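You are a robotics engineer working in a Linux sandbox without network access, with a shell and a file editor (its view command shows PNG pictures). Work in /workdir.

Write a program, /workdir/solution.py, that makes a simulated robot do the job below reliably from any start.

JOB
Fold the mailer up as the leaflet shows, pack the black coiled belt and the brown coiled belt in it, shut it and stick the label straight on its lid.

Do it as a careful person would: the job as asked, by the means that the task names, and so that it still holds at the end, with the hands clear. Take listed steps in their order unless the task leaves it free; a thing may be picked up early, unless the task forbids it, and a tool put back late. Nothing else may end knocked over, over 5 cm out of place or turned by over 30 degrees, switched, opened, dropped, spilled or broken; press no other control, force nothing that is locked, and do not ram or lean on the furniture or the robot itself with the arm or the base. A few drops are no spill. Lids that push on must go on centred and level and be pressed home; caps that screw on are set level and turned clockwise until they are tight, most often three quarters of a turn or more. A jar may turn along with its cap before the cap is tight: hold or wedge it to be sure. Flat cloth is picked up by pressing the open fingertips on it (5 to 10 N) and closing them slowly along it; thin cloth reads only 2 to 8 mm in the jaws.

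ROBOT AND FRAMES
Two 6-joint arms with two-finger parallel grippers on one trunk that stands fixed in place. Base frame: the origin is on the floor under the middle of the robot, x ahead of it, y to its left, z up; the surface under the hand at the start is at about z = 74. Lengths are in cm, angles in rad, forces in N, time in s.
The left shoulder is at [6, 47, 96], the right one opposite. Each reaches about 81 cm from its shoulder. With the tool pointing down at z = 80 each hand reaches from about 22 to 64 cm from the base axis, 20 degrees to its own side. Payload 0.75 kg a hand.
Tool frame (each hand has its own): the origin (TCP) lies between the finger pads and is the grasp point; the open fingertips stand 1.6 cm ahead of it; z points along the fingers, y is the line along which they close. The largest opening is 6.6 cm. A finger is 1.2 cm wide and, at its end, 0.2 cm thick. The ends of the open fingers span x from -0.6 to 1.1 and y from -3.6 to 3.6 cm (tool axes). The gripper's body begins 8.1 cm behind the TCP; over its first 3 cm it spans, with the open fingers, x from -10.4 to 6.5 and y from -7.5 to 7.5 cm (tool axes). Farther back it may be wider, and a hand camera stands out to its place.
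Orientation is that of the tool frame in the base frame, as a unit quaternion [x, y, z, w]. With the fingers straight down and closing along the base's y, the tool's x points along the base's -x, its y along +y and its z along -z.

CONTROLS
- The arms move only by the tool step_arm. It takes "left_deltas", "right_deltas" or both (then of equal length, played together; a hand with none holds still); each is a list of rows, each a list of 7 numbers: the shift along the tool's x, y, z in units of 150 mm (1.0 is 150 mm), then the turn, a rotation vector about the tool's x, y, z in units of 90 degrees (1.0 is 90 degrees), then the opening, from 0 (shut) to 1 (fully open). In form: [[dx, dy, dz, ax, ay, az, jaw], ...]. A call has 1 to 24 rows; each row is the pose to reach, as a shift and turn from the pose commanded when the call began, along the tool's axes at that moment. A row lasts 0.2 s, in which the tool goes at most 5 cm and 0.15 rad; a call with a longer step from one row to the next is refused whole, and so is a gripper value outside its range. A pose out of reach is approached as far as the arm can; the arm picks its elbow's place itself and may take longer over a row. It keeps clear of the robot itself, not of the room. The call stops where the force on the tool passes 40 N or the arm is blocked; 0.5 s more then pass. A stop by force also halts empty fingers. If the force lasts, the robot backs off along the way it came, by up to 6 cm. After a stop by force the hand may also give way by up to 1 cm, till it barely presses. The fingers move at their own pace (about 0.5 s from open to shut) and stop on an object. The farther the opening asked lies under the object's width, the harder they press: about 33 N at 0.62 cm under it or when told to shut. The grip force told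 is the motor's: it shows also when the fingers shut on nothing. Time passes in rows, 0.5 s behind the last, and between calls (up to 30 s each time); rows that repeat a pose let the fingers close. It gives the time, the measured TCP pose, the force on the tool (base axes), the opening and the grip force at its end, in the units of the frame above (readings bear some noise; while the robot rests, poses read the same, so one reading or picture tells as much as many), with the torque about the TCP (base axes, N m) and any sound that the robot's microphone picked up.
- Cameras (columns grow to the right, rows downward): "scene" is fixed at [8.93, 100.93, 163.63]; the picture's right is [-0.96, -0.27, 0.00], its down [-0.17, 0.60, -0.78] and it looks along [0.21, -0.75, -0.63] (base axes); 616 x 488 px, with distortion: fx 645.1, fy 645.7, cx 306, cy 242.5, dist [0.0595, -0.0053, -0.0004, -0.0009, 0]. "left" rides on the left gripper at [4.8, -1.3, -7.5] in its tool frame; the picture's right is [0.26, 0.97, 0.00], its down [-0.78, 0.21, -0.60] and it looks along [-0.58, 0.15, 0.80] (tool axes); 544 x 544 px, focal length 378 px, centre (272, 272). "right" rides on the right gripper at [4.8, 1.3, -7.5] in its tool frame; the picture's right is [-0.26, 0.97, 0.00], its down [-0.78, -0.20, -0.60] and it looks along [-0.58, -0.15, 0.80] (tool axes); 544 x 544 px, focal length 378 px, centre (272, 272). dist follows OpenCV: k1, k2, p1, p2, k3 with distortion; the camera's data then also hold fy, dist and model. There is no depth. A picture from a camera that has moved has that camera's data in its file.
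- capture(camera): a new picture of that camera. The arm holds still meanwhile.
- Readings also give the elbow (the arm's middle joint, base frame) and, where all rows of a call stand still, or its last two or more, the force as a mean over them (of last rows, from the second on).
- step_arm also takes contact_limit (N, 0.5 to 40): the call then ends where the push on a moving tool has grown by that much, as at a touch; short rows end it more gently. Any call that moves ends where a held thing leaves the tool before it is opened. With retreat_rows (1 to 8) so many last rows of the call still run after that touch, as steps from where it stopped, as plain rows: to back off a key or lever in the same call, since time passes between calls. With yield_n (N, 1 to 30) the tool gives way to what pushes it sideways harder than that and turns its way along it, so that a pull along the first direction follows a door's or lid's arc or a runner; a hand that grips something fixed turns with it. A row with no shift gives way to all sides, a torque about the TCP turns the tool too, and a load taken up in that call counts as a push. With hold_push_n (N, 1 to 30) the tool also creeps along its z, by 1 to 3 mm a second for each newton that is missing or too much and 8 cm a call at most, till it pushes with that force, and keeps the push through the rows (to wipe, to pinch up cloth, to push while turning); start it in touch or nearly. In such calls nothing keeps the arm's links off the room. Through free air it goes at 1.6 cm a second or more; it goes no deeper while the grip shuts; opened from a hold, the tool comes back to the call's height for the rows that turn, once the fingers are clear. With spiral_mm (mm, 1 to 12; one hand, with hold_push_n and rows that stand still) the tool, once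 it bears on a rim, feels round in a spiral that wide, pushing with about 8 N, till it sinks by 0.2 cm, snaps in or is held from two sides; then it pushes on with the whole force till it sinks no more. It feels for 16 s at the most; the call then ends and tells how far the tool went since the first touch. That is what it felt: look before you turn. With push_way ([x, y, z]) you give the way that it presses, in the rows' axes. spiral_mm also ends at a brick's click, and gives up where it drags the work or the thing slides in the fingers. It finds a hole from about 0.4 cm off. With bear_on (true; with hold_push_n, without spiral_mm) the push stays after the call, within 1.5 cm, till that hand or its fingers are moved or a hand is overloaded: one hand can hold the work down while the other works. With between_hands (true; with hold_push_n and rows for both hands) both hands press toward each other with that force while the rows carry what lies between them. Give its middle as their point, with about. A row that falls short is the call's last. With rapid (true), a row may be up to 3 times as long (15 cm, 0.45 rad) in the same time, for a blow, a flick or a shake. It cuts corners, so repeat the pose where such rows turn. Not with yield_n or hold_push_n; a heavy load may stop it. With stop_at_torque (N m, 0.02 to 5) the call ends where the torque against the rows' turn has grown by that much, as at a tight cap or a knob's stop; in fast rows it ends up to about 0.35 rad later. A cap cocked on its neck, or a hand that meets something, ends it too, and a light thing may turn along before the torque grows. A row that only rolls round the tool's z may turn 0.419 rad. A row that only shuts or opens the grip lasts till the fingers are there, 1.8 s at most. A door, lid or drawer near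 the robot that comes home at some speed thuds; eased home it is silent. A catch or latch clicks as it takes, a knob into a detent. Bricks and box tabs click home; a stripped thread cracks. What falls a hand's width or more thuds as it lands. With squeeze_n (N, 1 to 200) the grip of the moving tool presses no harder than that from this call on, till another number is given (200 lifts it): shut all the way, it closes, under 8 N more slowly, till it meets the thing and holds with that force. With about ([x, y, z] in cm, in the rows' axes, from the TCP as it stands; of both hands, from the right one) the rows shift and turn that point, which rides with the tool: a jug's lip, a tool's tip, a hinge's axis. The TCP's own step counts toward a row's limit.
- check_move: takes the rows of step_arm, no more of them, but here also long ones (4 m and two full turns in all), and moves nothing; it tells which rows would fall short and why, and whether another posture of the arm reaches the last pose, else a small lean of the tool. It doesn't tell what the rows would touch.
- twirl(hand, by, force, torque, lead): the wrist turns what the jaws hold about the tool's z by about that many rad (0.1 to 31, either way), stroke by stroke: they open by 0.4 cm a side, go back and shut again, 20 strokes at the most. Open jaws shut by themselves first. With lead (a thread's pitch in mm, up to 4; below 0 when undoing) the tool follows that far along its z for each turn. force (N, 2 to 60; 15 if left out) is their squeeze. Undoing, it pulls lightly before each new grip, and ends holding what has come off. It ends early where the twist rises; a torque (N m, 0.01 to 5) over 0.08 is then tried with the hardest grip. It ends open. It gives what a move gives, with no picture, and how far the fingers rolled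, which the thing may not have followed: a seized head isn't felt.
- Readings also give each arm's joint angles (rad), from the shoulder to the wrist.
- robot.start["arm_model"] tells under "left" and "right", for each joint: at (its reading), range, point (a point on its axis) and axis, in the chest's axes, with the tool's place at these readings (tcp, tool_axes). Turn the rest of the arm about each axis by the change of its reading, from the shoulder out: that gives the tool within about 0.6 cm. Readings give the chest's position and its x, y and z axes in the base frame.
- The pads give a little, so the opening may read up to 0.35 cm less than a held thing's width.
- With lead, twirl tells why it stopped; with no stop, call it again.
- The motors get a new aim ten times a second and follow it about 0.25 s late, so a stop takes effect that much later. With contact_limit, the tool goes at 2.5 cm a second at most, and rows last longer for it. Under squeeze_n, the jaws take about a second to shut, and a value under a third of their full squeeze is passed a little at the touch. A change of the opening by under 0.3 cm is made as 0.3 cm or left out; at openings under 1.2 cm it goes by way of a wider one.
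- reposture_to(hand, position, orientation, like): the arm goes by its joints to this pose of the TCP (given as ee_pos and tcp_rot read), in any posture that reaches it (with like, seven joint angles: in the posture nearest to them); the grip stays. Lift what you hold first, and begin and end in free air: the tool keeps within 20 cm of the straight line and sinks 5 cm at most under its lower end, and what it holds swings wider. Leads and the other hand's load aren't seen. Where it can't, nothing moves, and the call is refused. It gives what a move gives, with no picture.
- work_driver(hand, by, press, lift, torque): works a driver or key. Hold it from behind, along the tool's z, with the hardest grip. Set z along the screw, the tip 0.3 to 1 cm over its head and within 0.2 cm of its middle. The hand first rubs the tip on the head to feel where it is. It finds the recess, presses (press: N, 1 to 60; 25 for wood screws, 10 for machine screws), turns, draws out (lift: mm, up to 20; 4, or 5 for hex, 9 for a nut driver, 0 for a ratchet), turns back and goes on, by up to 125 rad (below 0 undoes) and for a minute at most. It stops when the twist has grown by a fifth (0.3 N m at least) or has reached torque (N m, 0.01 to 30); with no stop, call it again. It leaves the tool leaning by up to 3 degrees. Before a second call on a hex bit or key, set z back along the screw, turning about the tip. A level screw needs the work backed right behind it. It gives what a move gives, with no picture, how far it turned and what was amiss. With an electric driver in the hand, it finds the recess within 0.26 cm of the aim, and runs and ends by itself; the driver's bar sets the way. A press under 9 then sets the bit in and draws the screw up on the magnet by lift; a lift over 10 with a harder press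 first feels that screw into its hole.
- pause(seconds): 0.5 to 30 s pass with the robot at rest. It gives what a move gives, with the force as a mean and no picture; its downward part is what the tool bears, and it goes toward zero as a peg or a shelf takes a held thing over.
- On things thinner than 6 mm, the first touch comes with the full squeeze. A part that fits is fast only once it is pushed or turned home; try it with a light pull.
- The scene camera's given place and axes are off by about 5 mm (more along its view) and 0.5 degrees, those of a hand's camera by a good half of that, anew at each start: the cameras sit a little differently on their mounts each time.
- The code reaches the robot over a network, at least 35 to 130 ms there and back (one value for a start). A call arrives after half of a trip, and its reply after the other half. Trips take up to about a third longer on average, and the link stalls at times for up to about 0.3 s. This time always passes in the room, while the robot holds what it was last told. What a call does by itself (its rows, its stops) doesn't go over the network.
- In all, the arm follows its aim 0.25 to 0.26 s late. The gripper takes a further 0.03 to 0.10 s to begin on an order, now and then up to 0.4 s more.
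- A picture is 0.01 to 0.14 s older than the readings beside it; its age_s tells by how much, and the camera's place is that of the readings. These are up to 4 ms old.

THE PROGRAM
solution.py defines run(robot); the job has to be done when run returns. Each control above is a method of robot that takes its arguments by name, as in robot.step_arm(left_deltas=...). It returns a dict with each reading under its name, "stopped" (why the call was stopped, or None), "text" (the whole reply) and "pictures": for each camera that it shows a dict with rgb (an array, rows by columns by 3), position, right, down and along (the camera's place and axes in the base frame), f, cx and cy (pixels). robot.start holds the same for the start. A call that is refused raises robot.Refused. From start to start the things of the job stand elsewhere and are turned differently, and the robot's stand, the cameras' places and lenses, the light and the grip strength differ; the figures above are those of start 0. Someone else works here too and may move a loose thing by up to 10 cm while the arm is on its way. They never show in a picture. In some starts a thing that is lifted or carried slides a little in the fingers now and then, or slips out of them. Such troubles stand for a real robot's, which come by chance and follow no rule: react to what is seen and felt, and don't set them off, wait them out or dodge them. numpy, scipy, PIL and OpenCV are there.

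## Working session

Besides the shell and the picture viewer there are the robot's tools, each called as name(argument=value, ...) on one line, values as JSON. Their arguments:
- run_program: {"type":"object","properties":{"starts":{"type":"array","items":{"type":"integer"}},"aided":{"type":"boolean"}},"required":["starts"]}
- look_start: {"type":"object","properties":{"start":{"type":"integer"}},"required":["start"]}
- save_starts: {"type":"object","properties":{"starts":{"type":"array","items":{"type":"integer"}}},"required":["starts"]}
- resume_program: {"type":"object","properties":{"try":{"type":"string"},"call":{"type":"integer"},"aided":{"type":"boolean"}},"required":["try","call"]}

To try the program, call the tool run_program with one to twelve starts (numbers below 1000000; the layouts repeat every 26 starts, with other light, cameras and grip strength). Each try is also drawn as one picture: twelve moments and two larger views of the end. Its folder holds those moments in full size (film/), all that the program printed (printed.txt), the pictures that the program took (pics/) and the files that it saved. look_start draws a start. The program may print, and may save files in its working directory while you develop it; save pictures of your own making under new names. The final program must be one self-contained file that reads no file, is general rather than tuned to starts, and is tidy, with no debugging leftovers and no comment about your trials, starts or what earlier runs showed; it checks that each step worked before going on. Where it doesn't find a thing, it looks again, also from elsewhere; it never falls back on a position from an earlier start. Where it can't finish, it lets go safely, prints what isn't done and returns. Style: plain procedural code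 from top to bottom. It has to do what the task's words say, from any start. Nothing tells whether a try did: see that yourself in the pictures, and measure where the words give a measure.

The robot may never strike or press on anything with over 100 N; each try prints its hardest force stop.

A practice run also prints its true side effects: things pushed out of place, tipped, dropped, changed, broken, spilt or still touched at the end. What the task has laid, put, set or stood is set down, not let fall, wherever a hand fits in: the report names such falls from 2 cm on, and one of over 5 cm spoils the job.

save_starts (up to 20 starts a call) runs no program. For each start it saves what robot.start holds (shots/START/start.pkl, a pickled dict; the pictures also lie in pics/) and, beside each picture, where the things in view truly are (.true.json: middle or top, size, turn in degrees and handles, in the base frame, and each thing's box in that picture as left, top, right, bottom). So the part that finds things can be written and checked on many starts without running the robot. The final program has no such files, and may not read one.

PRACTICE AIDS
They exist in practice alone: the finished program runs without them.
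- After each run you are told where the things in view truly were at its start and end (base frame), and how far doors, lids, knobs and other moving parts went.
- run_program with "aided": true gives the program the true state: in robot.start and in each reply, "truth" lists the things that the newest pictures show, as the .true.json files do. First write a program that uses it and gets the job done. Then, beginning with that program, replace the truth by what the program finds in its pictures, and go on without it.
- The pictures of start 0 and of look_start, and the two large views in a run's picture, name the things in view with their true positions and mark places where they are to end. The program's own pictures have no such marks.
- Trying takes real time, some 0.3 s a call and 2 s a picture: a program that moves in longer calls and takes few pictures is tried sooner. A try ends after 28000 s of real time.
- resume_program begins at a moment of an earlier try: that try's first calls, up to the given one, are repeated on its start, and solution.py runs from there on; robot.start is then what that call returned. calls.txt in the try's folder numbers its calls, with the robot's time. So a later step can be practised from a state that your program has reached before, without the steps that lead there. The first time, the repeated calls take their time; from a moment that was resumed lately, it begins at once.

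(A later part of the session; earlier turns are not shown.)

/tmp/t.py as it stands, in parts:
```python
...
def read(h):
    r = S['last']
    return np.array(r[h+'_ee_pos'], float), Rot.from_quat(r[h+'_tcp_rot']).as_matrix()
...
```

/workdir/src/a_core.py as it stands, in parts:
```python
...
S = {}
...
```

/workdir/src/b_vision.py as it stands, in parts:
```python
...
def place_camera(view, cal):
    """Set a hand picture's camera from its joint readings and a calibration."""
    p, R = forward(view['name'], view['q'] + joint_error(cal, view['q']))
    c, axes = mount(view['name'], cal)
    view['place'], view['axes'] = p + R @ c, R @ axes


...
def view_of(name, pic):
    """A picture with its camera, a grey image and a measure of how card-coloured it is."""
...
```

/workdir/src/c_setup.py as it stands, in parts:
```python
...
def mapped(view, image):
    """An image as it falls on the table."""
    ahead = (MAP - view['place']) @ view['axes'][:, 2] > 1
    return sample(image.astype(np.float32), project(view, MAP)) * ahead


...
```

run_program(starts=[2,8,12,14,21,25], aided=true)

```text
start 2: the program ran to its end; ended at 65 s after 46 calls; force stops 0; side effects: none; picture: runs/072_start2/film.png
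truly, at the start (base frame, cm): mailer middle [25.0, 2.1, 74.1], turned -92.0 degrees; coiled belt middle [50.4, 24.0, 74.9], turned 82.0 degrees; mailer inside top [25.4, 2.1, 74.3], turned -92.0 degrees; coiled belt middle [40.7, 21.7, 74.9], turned 128.0 degrees; label middle [32.5, -27.9, 81.5], turned -67.0 degrees; mailer right back ear middle [32.6, -8.9, 74.1], turned to 0.0 degrees (shut 90.0, open 0.0); mailer right lid wing middle [40.7, -8.2, 74.1], turned to 0.0 degrees (shut 90.0, open 0.0); mailer back wall middle [33.1, 1.9, 74.1], turned to -0.0 degrees (shut 90.0, open 0.0); mailer right outer wall middle [24.6, -9.7, 74.1], turned to -0.0 degrees (shut 90.0, open 0.0); mailer left back ear middle [33.3, 12.6, 74.1], turned to 0.0 degrees (shut 90.0, open 0.0); mailer left lid wing middle [41.4, 11.4, 74.1], turned to 0.0 degrees (shut 90.0, open 0.0); mailer right wall top middle [24.5, -13.0, 74.1], turned to -0.0 degrees (shut 90.0, open 0.0); mailer lid middle [41.0, 1.6, 74.1], turned to -0.0 degrees (shut 90.0, open 0.0); mailer right inner wall middle [24.4, -16.2, 74.1], turned to -0.0 degrees (shut 90.0, open 0.0); label feeder middle [36.4, -26.2, 77.7], turned -67.0 degrees; mailer left inner wall middle [25.6, 20.4, 74.1], turned to -0.0 degrees (shut 90.0, open 0.0)
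truly, at the end (base frame, cm): mailer middle [25.0, 2.1, 74.1], turned -92.0 degrees; coiled belt middle [50.4, 24.0, 74.9], turned 82.0 degrees; mailer inside top [25.4, 2.1, 74.3], turned -92.0 degrees; coiled belt middle [40.7, 21.7, 74.9], turned 128.0 degrees; label middle [32.5, -27.9, 81.5], turned -67.0 degrees; label feeder middle [36.4, -26.2, 77.7], turned -67.0 degrees; coiled belt middle [38.4, 35.8, 74.9], turned -130.0 degrees; mailer left inner wall middle [25.6, 20.4, 74.1], turned to -0.0 degrees (shut 90.0, open 0.0); mailer left wall top middle [25.5, 17.2, 74.1], turned to -0.0 degrees (shut 90.0, open 0.0); mailer right inner wall middle [24.4, -16.2, 74.1], turned to -0.0 degrees (shut 90.0, open 0.0); mailer left outer wall middle [25.4, 13.9, 74.1], turned to -0.0 degrees (shut 90.0, open 0.0); mailer right wall top middle [24.5, -13.0, 74.1], turned to -0.0 degrees (shut 90.0, open 0.0); mailer left back ear middle [33.3, 12.6, 74.1], turned to 0.0 degrees (shut 90.0, open 0.0); mailer left front ear middle [17.4, 13.1, 74.1], turned to -0.0 degrees (shut 90.0, open 0.0); mailer right outer wall middle [24.6, -9.7, 74.1], turned to -0.0 degrees (shut 90.0, open 0.0); mailer left lid wing middle [41.4, 11.4, 74.1], turned to 0.0 degrees (shut 90.0, open 0.0)
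truly, parts that move: mailer right back ear turns from 90 (shut) to 0 (open) degrees: 0 at the start, 0 to 0 on the way, 0 at the end; mailer right lid wing turns from 90 (shut) to 0 (open) degrees: 0 at the start, 0 to 0 on the way, 0 at the end; mailer back wall turns from 90 (shut) to 0 (open) degrees: -0 at the start, -0 to -0 on the way, -0 at the end; mailer right outer wall turns from 90 (shut) to 0 (open) degrees: -0 at the start, -0 to -0 on the way, -0 at the end; mailer left back ear turns from 90 (shut) to 0 (open) degrees: 0 at the start, 0 to 0 on the way, 0 at the end; mailer left lid wing turns from 90 (shut) to 0 (open) degrees: 0 at the start, 0 to 0 on the way, 0 at the end; mailer right wall top turns from 90 (shut) to 0 (open) degrees: -0 at the start, -0 to -0 on the way, -0 at the end; mailer lid turns from 90 (shut) to 0 (open) degrees: -0 at the start, -0 to -0 on the way, -0 at the end
calibrated 0.63 [135, 78, 103, 111, 208, 110, 231, 212, 135, 144, 98, 151, 112, 73]
True [0.26 0.15 0.72] [0. 0. 0.]

start 8: the program ran to its end; ended at 63 s after 46 calls; force stops 0; side effects: none; picture: runs/072_start8/film.png
truly, at the start (base frame, cm): mailer middle [30.3, -2.6, 74.1], turned -127.0 degrees; coiled belt middle [33.3, 37.0, 74.9], turned -68.0 degrees; mailer inside top [30.7, -2.8, 74.3], turned -127.0 degrees; coiled belt middle [54.1, 15.9, 74.9], turned 148.0 degrees; label middle [52.1, -27.5, 81.5], turned -100.0 degrees; mailer back wall middle [36.8, -7.4, 74.1], turned to -0.0 degrees (shut 90.0, open 0.0); mailer right back ear middle [30.3, -15.9, 74.1], turned to 0.0 degrees (shut 90.0, open 0.0); mailer lid middle [43.2, -12.2, 74.1], turned to -0.0 degrees (shut 90.0, open 0.0); mailer left front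 ear middle [30.4, 10.8, 74.1], turned to -0.0 degrees (shut 90.0, open 0.0); mailer right outer wall middle [23.3, -12.0, 74.1], turned to -0.0 degrees (shut 90.0, open 0.0); mailer right lid wing middle [37.3, -20.1, 74.1], turned to 0.0 degrees (shut 90.0, open 0.0); mailer left wall top middle [39.4, 9.5, 74.1], turned to -0.0 degrees (shut 90.0, open 0.0); mailer left outer wall middle [37.4, 6.9, 74.1], turned to -0.0 degrees (shut 90.0, open 0.0); mailer left inner wall middle [41.3, 12.0, 74.1], turned to -0.0 degrees (shut 90.0, open 0.0); mailer left back ear middle [43.2, 1.2, 74.1], turned to 0.0 degrees (shut 90.0, open 0.0); mailer right wall top middle [21.3, -14.6, 74.1], turned to -0.0 degrees (shut 90.0, open 0.0)
truly, at the end (base frame, cm): mailer middle [30.3, -2.6, 74.1], turned -127.0 degrees; coiled belt middle [33.3, 37.0, 74.9], turned -68.0 degrees; label middle [52.1, -27.5, 81.5], turned -100.0 degrees; coiled belt middle [43.4, 25.8, 74.9], turned -130.0 degrees; mailer right lid wing middle [37.3, -20.1, 74.1], turned to 0.0 degrees (shut 90.0, open 0.0); mailer right inner wall middle [19.4, -17.2, 74.1], turned to -0.0 degrees (shut 90.0, open 0.0); mailer right back ear middle [30.3, -15.9, 74.1], turned to 0.0 degrees (shut 90.0, open 0.0); mailer right wall top middle [21.3, -14.6, 74.1], turned to -0.0 degrees (shut 90.0, open 0.0); mailer right outer wall middle [23.3, -12.0, 74.1], turned to -0.0 degrees (shut 90.0, open 0.0); mailer left front ear middle [30.4, 10.8, 74.1], turned to -0.0 degrees (shut 90.0, open 0.0); floor fan vanes middle [37.6, 72.2, 99.0], turned to 0.0 degrees (shut 0.0, open 180.0); label feeder middle [56.4, -28.3, 77.7], turned -100.0 degrees; mailer left inner wall middle [41.3, 12.0, 74.1], turned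 to -0.0 degrees (shut 90.0, open 0.0); mailer lid middle [43.2, -12.2, 74.1], turned to -0.0 degrees (shut 90.0, open 0.0); mailer left wall top middle [39.4, 9.5, 74.1], turned to -0.0 degrees (shut 90.0, open 0.0); mailer tuck flap middle [49.2, -16.7, 74.1], turned to -0.0 degrees (shut 90.0, open 0.0)
truly, parts that move: mailer back wall turns from 90 (shut) to 0 (open) degrees: -0 at the start, -0 to -0 on the way, -0 at the end; mailer right back ear turns from 90 (shut) to 0 (open) degrees: 0 at the start, 0 to 0 on the way, 0 at the end; mailer lid turns from 90 (shut) to 0 (open) degrees: -0 at the start, -0 to -0 on the way, -0 at the end; mailer left front ear turns from 90 (shut) to 0 (open) degrees: -0 at the start, -0 to -0 on the way, -0 at the end; mailer right outer wall turns from 90 (shut) to 0 (open) degrees: -0 at the start, -0 to -0 on the way, -0 at the end; mailer right lid wing turns from 90 (shut) to 0 (open) degrees: 0 at the start, 0 to 0 on the way, 0 at the end; mailer left wall top turns from 90 (shut) to 0 (open) degrees: -0 at the start, -0 to -0 on the way, -0 at the end; mailer left outer wall turns from 90 (shut) to 0 (open) degrees: -0 at the start, -0 to -0 on the way, -0 at the end
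calibrated 0.51 [178, 110, 108, 115, 142, 175, 197, 157, 142, 157, 109, 99, 121, 154]
True [0.23 0.25 0.24] [0. 0. 0.]

start 12: the program ran to its end; ended at 68 s after 46 calls; force stops 0; side effects: none; picture: runs/072_start12/film.png
truly, at the start (base frame, cm): mailer middle [22.7, -0.1, 74.1], turned -86.0 degrees; coiled belt middle [29.0, 35.3, 74.9], turned -44.0 degrees; mailer inside top [23.1, 0.0, 74.3], turned -86.0 degrees; coiled belt middle [58.8, 30.0, 74.9], turned -67.0 degrees; label middle [45.4, -28.1, 81.5], turned -80.0 degrees; mailer right back ear middle [31.3, -10.3, 74.1], turned to 0.0 degrees (shut 90.0, open 0.0); mailer back wall middle [30.8, 0.4, 74.1], turned to -0.0 degrees (shut 90.0, open 0.0); mailer right outer wall middle [23.5, -11.9, 74.1], turned to -0.0 degrees (shut 90.0, open 0.0); mailer right wall top middle [23.7, -15.1, 74.1], turned to -0.0 degrees (shut 90.0, open 0.0); mailer right lid wing middle [39.4, -8.9, 74.1], turned to 0.0 degrees (shut 90.0, open 0.0); mailer lid middle [38.8, 0.9, 74.1], turned to -0.0 degrees (shut 90.0, open 0.0); mailer left back ear middle [30.0, 11.1, 74.1], turned to 0.0 degrees (shut 90.0, open 0.0); mailer right inner wall middle [23.9, -18.3, 74.1], turned to -0.0 degrees (shut 90.0, open 0.0); mailer left wall top middle [21.8, 15.0, 74.1], turned to -0.0 degrees (shut 90.0, open 0.0); mailer left inner wall middle [21.6, 18.2, 74.1], turned to -0.0 degrees (shut 90.0, open 0.0); mailer left lid wing middle [38.2, 10.7, 74.1], turned to 0.0 degrees (shut 90.0, open 0.0)
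truly, at the end (base frame, cm): mailer middle [22.7, -0.1, 74.1], turned -86.0 degrees; coiled belt middle [29.0, 35.3, 74.9], turned -44.0 degrees; mailer inside top [23.1, 0.0, 74.3], turned -86.0 degrees; coiled belt middle [58.8, 30.0, 74.9], turned -67.0 degrees; label middle [45.4, -28.1, 81.5], turned -80.0 degrees; coiled belt middle [38.4, 30.8, 74.9], turned -130.0 degrees; mailer right inner wall middle [23.9, -18.3, 74.1], turned to -0.0 degrees (shut 90.0, open 0.0); mailer left inner wall middle [21.6, 18.2, 74.1], turned to -0.0 degrees (shut 90.0, open 0.0); mailer right wall top middle [23.7, -15.1, 74.1], turned to -0.0 degrees (shut 90.0, open 0.0); label feeder middle [49.6, -27.4, 77.7], turned -80.0 degrees; mailer left wall top middle [21.8, 15.0, 74.1], turned to -0.0 degrees (shut 90.0, open 0.0); mailer right outer wall middle [23.5, -11.9, 74.1], turned to -0.0 degrees (shut 90.0, open 0.0); mailer left outer wall middle [22.0, 11.7, 74.1], turned to -0.0 degrees (shut 90.0, open 0.0); mailer left back ear middle [30.0, 11.1, 74.1], turned to 0.0 degrees (shut 90.0, open 0.0); mailer right back ear middle [31.3, -10.3, 74.1], turned to 0.0 degrees (shut 90.0, open 0.0); mailer left lid wing middle [38.2, 10.7, 74.1], turned to 0.0 degrees (shut 90.0, open 0.0)
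truly, parts that move: mailer right back ear turns from 90 (shut) to 0 (open) degrees: 0 at the start, 0 to 0 on the way, 0 at the end; mailer back wall turns from 90 (shut) to 0 (open) degrees: -0 at the start, -0 to -0 on the way, -0 at the end; mailer right outer wall turns from 90 (shut) to 0 (open) degrees: -0 at the start, -0 to -0 on the way, -0 at the end; mailer right wall top turns from 90 (shut) to 0 (open) degrees: -0 at the start, -0 to -0 on the way, -0 at the end; mailer right lid wing turns from 90 (shut) to 0 (open) degrees: 0 at the start, 0 to 0 on the way, 0 at the end; mailer lid turns from 90 (shut) to 0 (open) degrees: -0 at the start, -0 to -0 on the way, -0 at the end; mailer left back ear turns from 90 (shut) to 0 (open) degrees: 0 at the start, 0 to 0 on the way, 0 at the end; mailer right inner wall turns from 90 (shut) to 0 (open) degrees: -0 at the start, -0 to -0 on the way, -0 at the end
calibrated 0.61 [183, 99, 134, 130, 166, 196, 225, 217, 126, 139, 133, 129, 118, 117]
True [ 0.6   0.   -0.64] [0. 0. 0.]

start 14: the program ran to its end; ended at 66 s after 46 calls; force stops 0; side effects: none; picture: runs/072_start14/film.png
truly, at the start (base frame, cm): mailer middle [32.5, 7.8, 74.1], turned -115.0 degrees; coiled belt middle [52.5, 46.4, 74.9], turned 90.0 degrees; mailer inside top [32.8, 7.6, 74.3], turned -115.0 degrees; coiled belt middle [53.4, 19.2, 74.9], turned 160.0 degrees; label middle [51.5, -16.2, 81.5], turned -68.0 degrees; mailer left wall top middle [38.8, 21.5, 74.1], turned to -0.0 degrees (shut 90.0, open 0.0); mailer left front ear middle [29.7, 20.8, 74.1], turned to -0.0 degrees (shut 90.0, open 0.0); mailer left outer wall middle [37.4, 18.5, 74.1], turned to -0.0 degrees (shut 90.0, open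 0.0); mailer left inner wall middle [40.1, 24.4, 74.1], turned to -0.0 degrees (shut 90.0, open 0.0); mailer right outer wall middle [27.5, -3.0, 74.1], turned to -0.0 degrees (shut 90.0, open 0.0); mailer right wall top middle [26.2, -6.0, 74.1], turned to -0.0 degrees (shut 90.0, open 0.0); mailer left back ear middle [44.2, 14.2, 74.1], turned to 0.0 degrees (shut 90.0, open 0.0); mailer right back ear middle [35.2, -5.3, 74.1], turned to 0.0 degrees (shut 90.0, open 0.0); mailer right inner wall middle [24.8, -8.9, 74.1], turned to -0.0 degrees (shut 90.0, open 0.0); mailer right front ear middle [20.7, 1.3, 74.1], turned to -0.0 degrees (shut 90.0, open 0.0); mailer front wall middle [25.1, 11.1, 74.1], turned to 0.0 degrees (shut 90.0, open 0.0)
truly, at the end (base frame, cm): mailer middle [32.5, 7.8, 74.1], turned -115.0 degrees; coiled belt middle [52.5, 46.4, 74.9], turned 90.0 degrees; mailer inside top [32.8, 7.6, 74.3], turned -115.0 degrees; coiled belt middle [53.4, 19.2, 74.9], turned 160.0 degrees; label middle [51.5, -16.2, 81.5], turned -68.0 degrees; mailer left front ear middle [29.7, 20.8, 74.1], turned to -0.0 degrees (shut 90.0, open 0.0); coiled belt middle [43.4, 40.8, 74.9], turned -130.0 degrees; mailer left inner wall middle [40.1, 24.4, 74.1], turned to -0.0 degrees (shut 90.0, open 0.0); mailer left wall top middle [38.8, 21.5, 74.1], turned to -0.0 degrees (shut 90.0, open 0.0); mailer left outer wall middle [37.4, 18.5, 74.1], turned to -0.0 degrees (shut 90.0, open 0.0); mailer front wall middle [25.1, 11.1, 74.1], turned to 0.0 degrees (shut 90.0, open 0.0); mailer left back ear middle [44.2, 14.2, 74.1], turned to 0.0 degrees (shut 90.0, open 0.0); mailer right inner wall middle [24.8, -8.9, 74.1], turned to -0.0 degrees (shut 90.0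, open 0.0); mailer right wall top middle [26.2, -6.0, 74.1], turned to -0.0 degrees (shut 90.0, open 0.0); mailer right back ear middle [35.2, -5.3, 74.1], turned to 0.0 degrees (shut 90.0, open 0.0); mailer right lid wing middle [42.9, -7.9, 74.1], turned to 0.0 degrees (shut 90.0, open 0.0)
truly, parts that move: mailer left wall top turns from 90 (shut) to 0 (open) degrees: -0 at the start, -0 to -0 on the way, -0 at the end; mailer left front ear turns from 90 (shut) to 0 (open) degrees: -0 at the start, -0 to -0 on the way, -0 at the end; mailer left outer wall turns from 90 (shut) to 0 (open) degrees: -0 at the start, -0 to -0 on the way, -0 at the end; mailer left inner wall turns from 90 (shut) to 0 (open) degrees: -0 at the start, -0 to -0 on the way, -0 at the end; mailer right outer wall turns from 90 (shut) to 0 (open) degrees: -0 at the start, -0 to -0 on the way, -0 at the end; mailer right wall top turns from 90 (shut) to 0 (open) degrees: -0 at the start, -0 to -0 on the way, -0 at the end; mailer left back ear turns from 90 (shut) to 0 (open) degrees: 0 at the start, 0 to 0 on the way, 0 at the end; mailer right back ear turns from 90 (shut) to 0 (open) degrees: 0 at the start, 0 to 0 on the way, 0 at the end
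calibrated 0.56 [106, 117, 94, 122, 136, 159, 224, 188, 232, 180, 136, 144, 114, 169]
True [-0.16  0.08  0.53] [0. 0. 0.]

start 21: the program ran to its end; ended at 65 s after 46 calls; force stops 0; side effects: none; picture: runs/072_start21/film.png
truly, at the start (base frame, cm): mailer middle [25.0, 6.3, 74.1], turned -115.0 degrees; coiled belt middle [30.2, 31.7, 74.9], turned -88.0 degrees; mailer inside top [25.3, 6.1, 74.3], turned -115.0 degrees; coiled belt middle [48.4, 23.9, 74.9], turned -45.0 degrees; label middle [40.9, -19.2, 81.5], turned -113.0 degrees; coiled belt middle [38.4, 40.8, 74.9], turned -130.0 degrees; mailer left inner wall middle [32.6, 22.9, 74.1], turned to -0.0 degrees (shut 90.0, open 0.0); mailer left wall top middle [31.3, 20.0, 74.1], turned to -0.0 degrees (shut 90.0, open 0.0); mailer left outer wall middle [29.9, 17.0, 74.1], turned to -0.0 degrees (shut 90.0, open 0.0); mailer left front ear middle [22.2, 19.3, 74.1], turned to -0.0 degrees (shut 90.0, open 0.0); mailer back wall middle [32.3, 2.9, 74.1], turned to -0.0 degrees (shut 90.0, open 0.0); mailer right back ear middle [27.7, -6.8, 74.1], turned to 0.0 degrees (shut 90.0, open 0.0); mailer left back ear middle [36.7, 12.7, 74.1], turned to 0.0 degrees (shut 90.0, open 0.0); mailer right outer wall middle [20.0, -4.5, 74.1], turned to -0.0 degrees (shut 90.0, open 0.0); mailer right lid wing middle [35.4, -9.4, 74.1], turned to 0.0 degrees (shut 90.0, open 0.0); mailer lid middle [39.5, -0.5, 74.1], turned to -0.0 degrees (shut 90.0, open 0.0)
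truly, at the end (base frame, cm): mailer middle [25.0, 6.3, 74.1], turned -115.0 degrees; coiled belt middle [30.2, 31.7, 74.9], turned -88.0 degrees; mailer inside top [25.3, 6.1, 74.3], turned -115.0 degrees; coiled belt middle [48.4, 23.9, 74.9], turned -45.0 degrees; label middle [40.9, -19.2, 81.5], turned -113.0 degrees; coiled belt middle [38.4, 40.8, 74.9], turned -130.0 degrees; mailer left inner wall middle [32.6, 22.9, 74.1], turned to -0.0 degrees (shut 90.0, open 0.0); mailer left wall top middle [31.3, 20.0, 74.1], turned to -0.0 degrees (shut 90.0, open 0.0); mailer left front ear middle [22.2, 19.3, 74.1], turned to -0.0 degrees (shut 90.0, open 0.0); label feeder middle [44.9, -20.8, 77.7], turned -113.0 degrees; mailer left outer wall middle [29.9, 17.0, 74.1], turned to -0.0 degrees (shut 90.0, open 0.0); mailer left back ear middle [36.7, 12.7, 74.1], turned to 0.0 degrees (shut 90.0, open 0.0); mailer right lid wing middle [35.4, -9.4, 74.1], turned to 0.0 degrees (shut 90.0, open 0.0); mailer front wall middle [17.6, 9.6, 74.1], turned to 0.0 degrees (shut 90.0, open 0.0); mailer right back ear middle [27.7, -6.8, 74.1], turned to 0.0 degrees (shut 90.0, open 0.0); mailer right outer wall middle [20.0, -4.5, 74.1], turned to -0.0 degrees (shut 90.0, open 0.0)
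truly, parts that move: mailer left inner wall turns from 90 (shut) to 0 (open) degrees: -0 at the start, -0 to -0 on the way, -0 at the end; mailer left wall top turns from 90 (shut) to 0 (open) degrees: -0 at the start, -0 to -0 on the way, -0 at the end; mailer left outer wall turns from 90 (shut) to 0 (open) degrees: -0 at the start, -0 to -0 on the way, -0 at the end; mailer left front ear turns from 90 (shut) to 0 (open) degrees: -0 at the start, -0 to -0 on the way, -0 at the end; mailer back wall turns from 90 (shut) to 0 (open) degrees: -0 at the start, -0 to -0 on the way, -0 at the end; mailer right back ear turns from 90 (shut) to 0 (open) degrees: 0 at the start, 0 to 0 on the way, 0 at the end; mailer left back ear turns from 90 (shut) to 0 (open) degrees: 0 at the start, 0 to 0 on the way, 0 at the end; mailer right outer wall turns from 90 (shut) to 0 (open) degrees: -0 at the start, -0 to -0 on the way, -0 at the end
calibrated 0.5 [109, 127, 108, 87, 153, 88, 172, 193, 141, 130, 150, 141, 74, 154]
True [ 0.27 -0.16 -0.16] [0. 0. 0.]

start 25: the program ran to its end; ended at 66 s after 46 calls; force stops 0; side effects: none; picture: runs/072_start25/film.png
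truly, at the start (base frame, cm): mailer middle [37.7, -1.6, 74.1], turned -147.0 degrees; coiled belt middle [59.2, 15.9, 74.9], turned 114.0 degrees; mailer inside top [37.9, -1.9, 74.3], turned -147.0 degrees; coiled belt middle [63.2, -20.6, 74.9], turned 4.0 degrees; label middle [34.5, -32.3, 81.5], turned -134.0 degrees; label feeder middle [37.6, -35.3, 77.7], turned -134.0 degrees; mailer front wall middle [33.3, 5.2, 74.1], turned to 0.0 degrees (shut 90.0, open 0.0); mailer left front ear middle [42.4, 10.9, 74.1], turned to -0.0 degrees (shut 90.0, open 0.0); mailer tuck flap middle [50.5, -21.4, 74.1], turned to -0.0 degrees (shut 90.0, open 0.0); mailer right lid wing middle [38.1, -20.4, 74.1], turned to 0.0 degrees (shut 90.0, open 0.0); mailer left outer wall middle [47.6, 4.8, 74.1], turned to -0.0 degrees (shut 90.0, open 0.0); mailer right front ear middle [24.4, -0.7, 74.1], turned to -0.0 degrees (shut 90.0, open 0.0); mailer lid middle [46.4, -15.1, 74.1], turned to -0.0 degrees (shut 90.0, open 0.0); mailer left wall top middle [50.4, 6.6, 74.1], turned to -0.0 degrees (shut 90.0, open 0.0); mailer right outer wall middle [27.8, -8.0, 74.1], turned to -0.0 degrees (shut 90.0, open 0.0); mailer back wall middle [42.1, -8.4, 74.1], turned to -0.0 degrees (shut 90.0, open 0.0)
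truly, at the end (base frame, cm): mailer middle [37.7, -1.6, 74.1], turned -147.0 degrees; coiled belt middle [59.2, 15.9, 74.9], turned 114.0 degrees; mailer inside top [37.9, -1.9, 74.3], turned -147.0 degrees; coiled belt middle [63.2, -20.6, 74.9], turned 4.0 degrees; label middle [34.5, -32.3, 81.5], turned -134.0 degrees; label feeder middle [37.6, -35.3, 77.7], turned -134.0 degrees; mailer right lid wing middle [38.1, -20.4, 74.1], turned to 0.0 degrees (shut 90.0, open 0.0); mailer right back ear middle [33.0, -14.1, 74.1], turned to 0.0 degrees (shut 90.0, open 0.0); mailer right inner wall middle [22.3, -11.5, 74.1], turned to -0.0 degrees (shut 90.0, open 0.0); mailer right wall top middle [25.0, -9.8, 74.1], turned to -0.0 degrees (shut 90.0, open 0.0); mailer tuck flap middle [50.5, -21.4, 74.1], turned to -0.0 degrees (shut 90.0, open 0.0); mailer left front ear middle [42.4, 10.9, 74.1], turned to -0.0 degrees (shut 90.0, open 0.0); mailer right outer wall middle [27.8, -8.0, 74.1], turned to -0.0 degrees (shut 90.0, open 0.0); mailer lid middle [46.4, -15.1, 74.1], turned to -0.0 degrees (shut 90.0, open 0.0); mailer front wall middle [33.3, 5.2, 74.1], turned to 0.0 degrees (shut 90.0, open 0.0); mailer back wall middle [42.1, -8.4, 74.1], turned to -0.0 degrees (shut 90.0, open 0.0)
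truly, parts that move: mailer front wall turns from 90 (shut) to 0 (open) degrees: 0 at the start, 0 to 0 on the way, 0 at the end; mailer left front ear turns from 90 (shut) to 0 (open) degrees: -0 at the start, -0 to -0 on the way, -0 at the end; mailer tuck flap turns from 90 (shut) to 0 (open) degrees: -0 at the start, -0 to -0 on the way, -0 at the end; mailer right lid wing turns from 90 (shut) to 0 (open) degrees: 0 at the start, 0 to 0 on the way, 0 at the end; mailer left outer wall turns from 90 (shut) to 0 (open) degrees: -0 at the start, -0 to -0 on the way, -0 at the end; mailer right front ear turns from 90 (shut) to 0 (open) degrees: -0 at the start, -0 to -0 on the way, -0 at the end; mailer lid turns from 90 (shut) to 0 (open) degrees: -0 at the start, -0 to -0 on the way, -0 at the end; mailer left wall top turns from 90 (shut) to 0 (open) degrees: -0 at the start, -0 to -0 on the way, -0 at the end
calibrated 0.5 [138, 183, 151, 194, 163, 165, 164, 194, 230, 150, 149, 117, 135, 130]
True [0.04 0.75 0.59] [0. 0. 0.]
```

```bash
cd /workdir && cat > dev/lib.py <<'E'
"""shared helpers for offline work"""
import pickle,sys,glob,json,numpy as np,cv2,os,time
for _f in sorted(glob.glob('/workdir/src/[a-y]_*.py'))+['/workdir/src/z_dev.py']: exec(compile(open(_f).read(),_f,'exec'),globals())
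def rundir(r):
    r=str(r); return r if os.path.isdir(r) else sorted(glob.glob('/workdir/runs/'+r+('' if '_' in r else '_*')))[0]
def load_log(r): return pickle.load(open(rundir(r)+'/log.pkl','rb'))
def raw(e): return cv2.imdecode(e['jpg'],1)
def logged_view(e):
    S.setdefault('white',{})[e['name']]=e['white']
    v=view_of(e['name'],{**e['pic'],'rgb':raw(e)}); v.update(e['view']); return v
def layout_truth(k):
    out=[]
    for f in glob.glob(f'/workdir/shots/{k%26}/pics/*.true.json'):
        for t in json.load(open(f))['things']:
            if not any(o['name']==t['name'] and o.get('centre')==t.get('centre') for o in out): out.append(t)
    return out
def sheet(tiles,cols,path='/workdir/tmp/s.png'):
    tiles=[np.clip(t,0,255).astype(np.uint8) for t in tiles]; tiles=[np.dstack([t]*3) if t.ndim==2 else t for t in tiles]
    H=max(t.shape[0] for t in tiles); W=max(t.shape[1] for t in tiles)
    tiles=[np.pad(t,((0,H-t.shape[0]),(0,W-t.shape[1]),(0,0))) for t in tiles]
    while len(tiles)%cols: tiles.append(0*tiles[0])
    cv2.imwrite(path,np.vstack([np.hstack(tiles[i:i+cols]) for i in range(0,len(tiles),cols)])[...,::-1])
E
python3 - <<'E'
exec(open('/workdir/dev/lib.py').read())
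L=load_log('072_start21')[-7:-1]+load_log('072_start25')[-7:-1]
sheet([cv2.resize(raw(e),(400,400),interpolation=cv2.INTER_AREA) for e in L],4)
E
```

```text
(no output)
```

View /workdir/tmp/s.png

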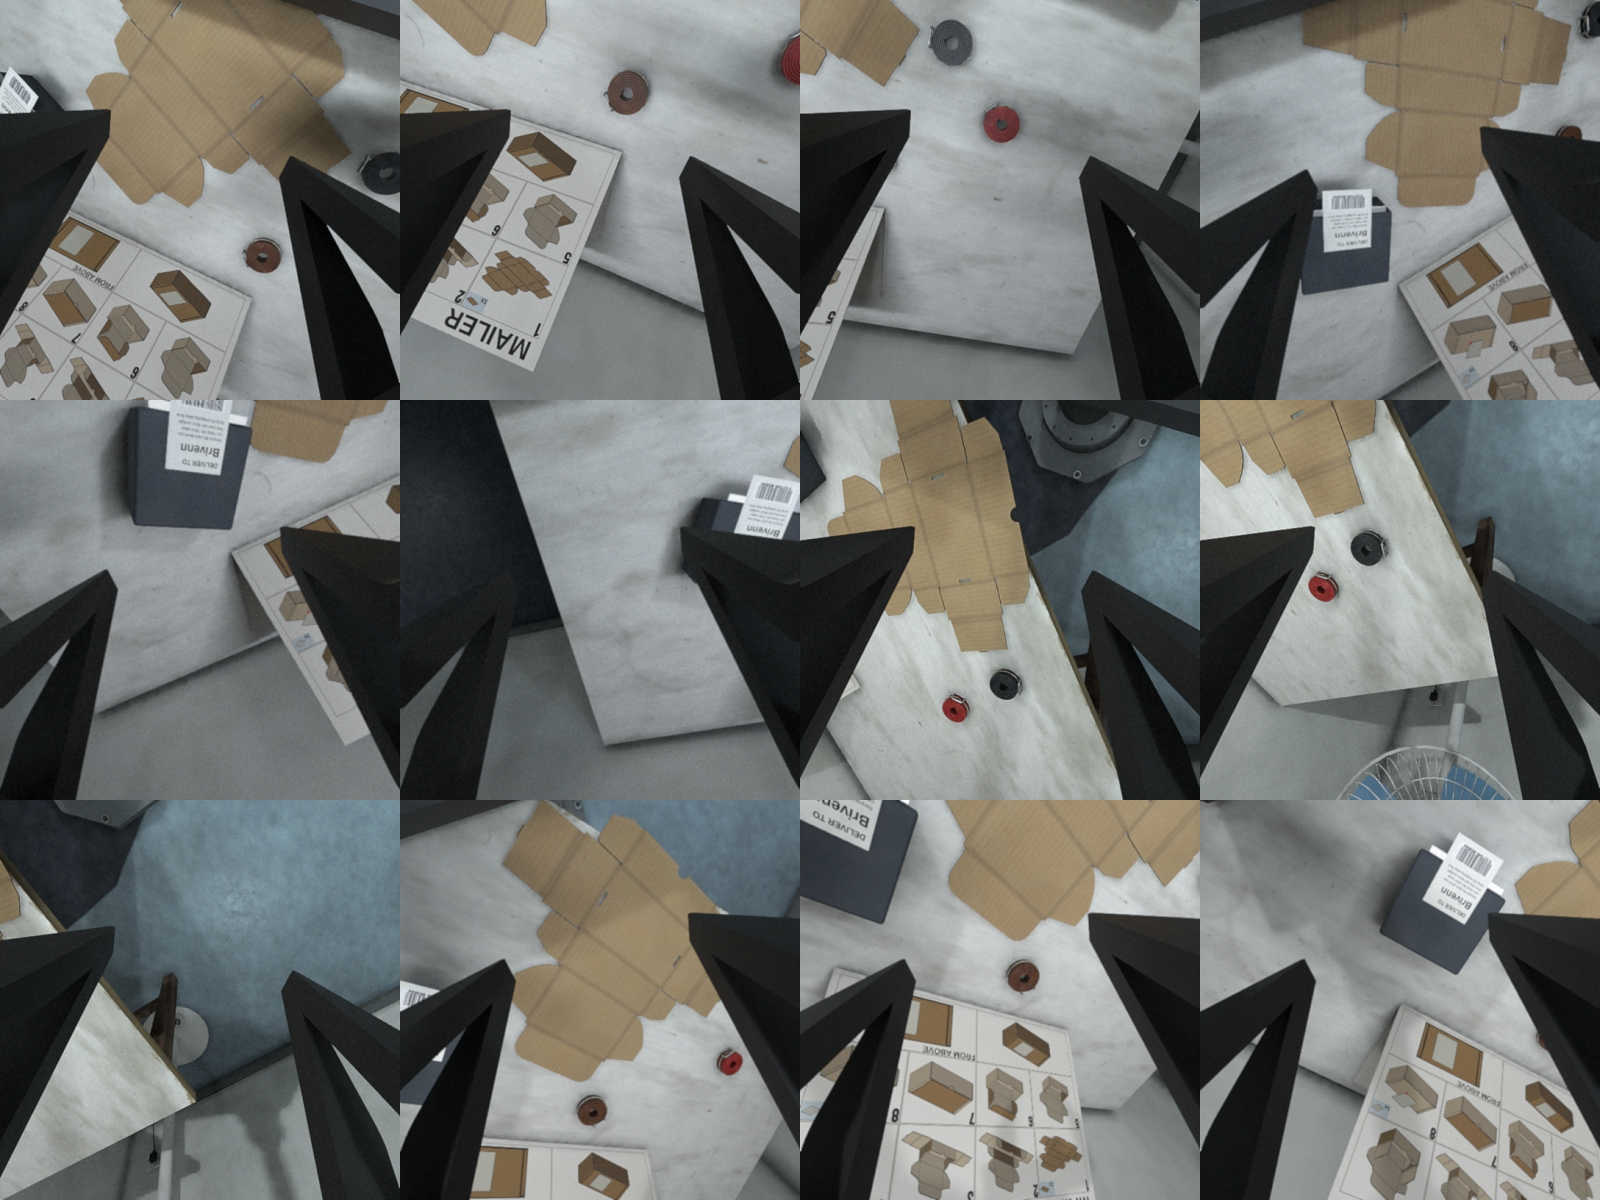

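```bash
cd /workdir && cat > tmp/o1.py <<'E'
exec(open('/workdir/dev/lib.py').read())
print([ {k:t[k] for k in t if k in('name','size','centre','yaw')} for t in layout_truth(2) if t['name'] in('label','label feeder','coiled belt')])
def fingers(h):
    m=np.ones((544,544),np.uint8)
    cv2.fillPoly(m,[np.int32([(0,155),(175,140),(175,215),(60,420),(90,544),(0,544)]),np.int32([(544,300),(395,195),(355,245),(375,400),(440,544),(544,544)])],0)
    return m if h=='left' else m[:,::-1]
tiles=[]
for r in ['071_start0']+['072_start%d'%k for k in (2,8,12,14,21,25)]:
    V=[logged_view(e) for e in load_log(r)]
    cal=pickle.load(open(rundir(r)+'/cal.pkl','rb'))
    stack=[]
    for v in V[:-1]:
        place_camera(v,cal[v['name']]['cal'])
        ok=mapped(v,fingers(v['name']))>0.99
        top=np.percentile(v['grey'],90)
        im=np.dstack([mapped(v,v['rgb'][...,c]) for c in range(3)])/top*200
        im[~ok]=np.nan; stack.append(im)
    o=np.nan_to_num(np.nanmedian(stack,0))
    tiles.append(cv2.resize(o[::-1,::-1],None,fx=1.5,fy=1.5))
v=V[16]; tiles.append(cv2.resize(v['rgb']*(0.5+0.5*fingers(v['name'])[...,None])+60*(1-fingers(v['name'])[...,None]),(255,255)))
sheet(tiles,3)
E
python3 tmp/o1.py 2>&1 | grep -v -i warn
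```

```text
  o=np.nan_to_num(np.nanmedian(stack,0))
[{'name': 'coiled belt', 'centre': [50.4, 24.0, 74.9], 'size': [5.6, 5.2, 1.8], 'yaw': 82.0}, {'name': 'coiled belt', 'centre': [40.7, 21.7, 74.9], 'size': [5.6, 5.2, 1.8], 'yaw': 128.0}, {'name': 'label', 'centre': [32.5, -27.9, 81.5], 'size': [6.0, 8.0, 0.0], 'yaw': -67.0}, {'name': 'label feeder', 'centre': [36.4, -26.2, 77.7], 'size': [12.0, 11.8, 7.5], 'yaw': -67.0}]
```

View /workdir/tmp/s.png

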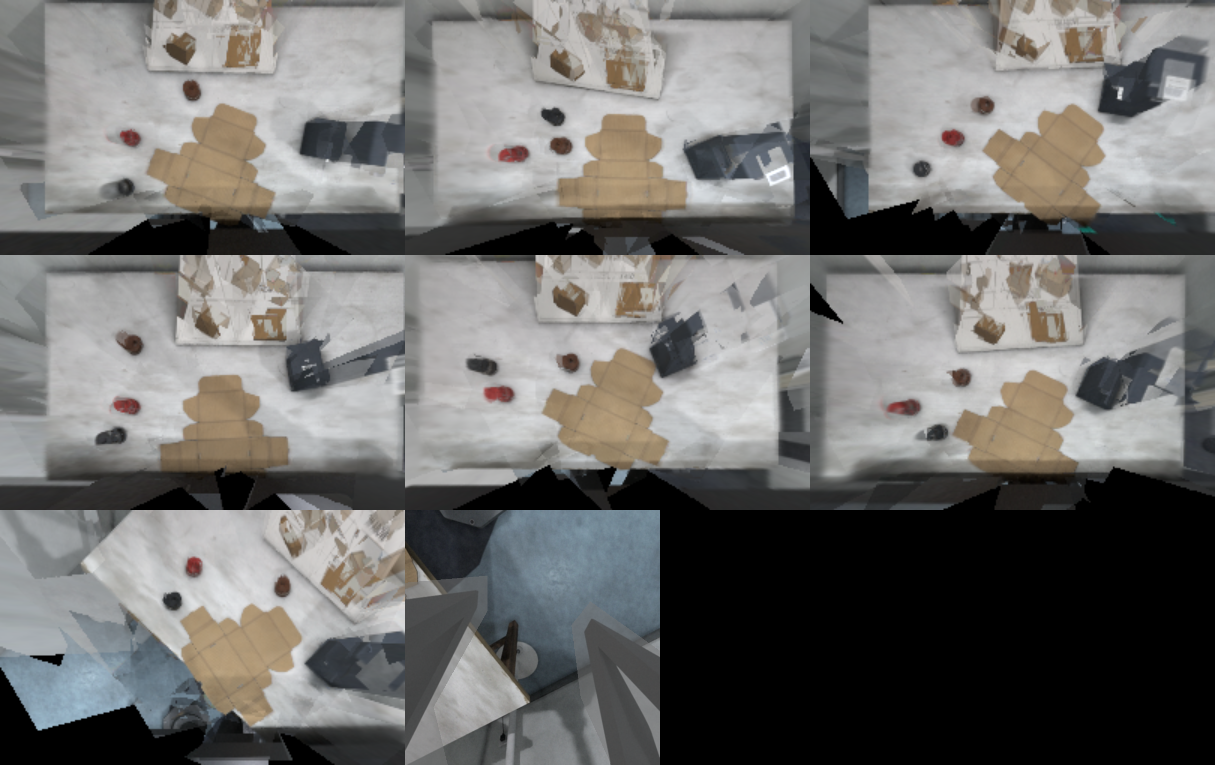

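```bash
cd /workdir && ls -d runs/*start19; ls runs/*start19/pics | head -20; python3 - <<'E'
exec(open('/workdir/dev/lib.py').read())
import glob
fs=sorted(glob.glob('/workdir/runs/*start19/pics/*.png')+glob.glob('/workdir/runs/*start19/pics/*.jpg'))
ims=[cv2.imread(f)[...,::-1] for f in fs if 'scene' not in f]
print(len(ims))
sheet([im[::-1,::-1] for im in ims[-4:]],2)
E
```

```text
runs/005_start19
000_left.json
000_left.png
000_right.json
000_right.png
000_scene.json
000_scene.png
004_left.json
004_left.png
006_left.json
006_left.png
008_left.json
008_left.png
011_left.json
011_left.png
013_left.json
013_left.png
015_left.json
015_left.png
017_left.json
017_left.png
10
```

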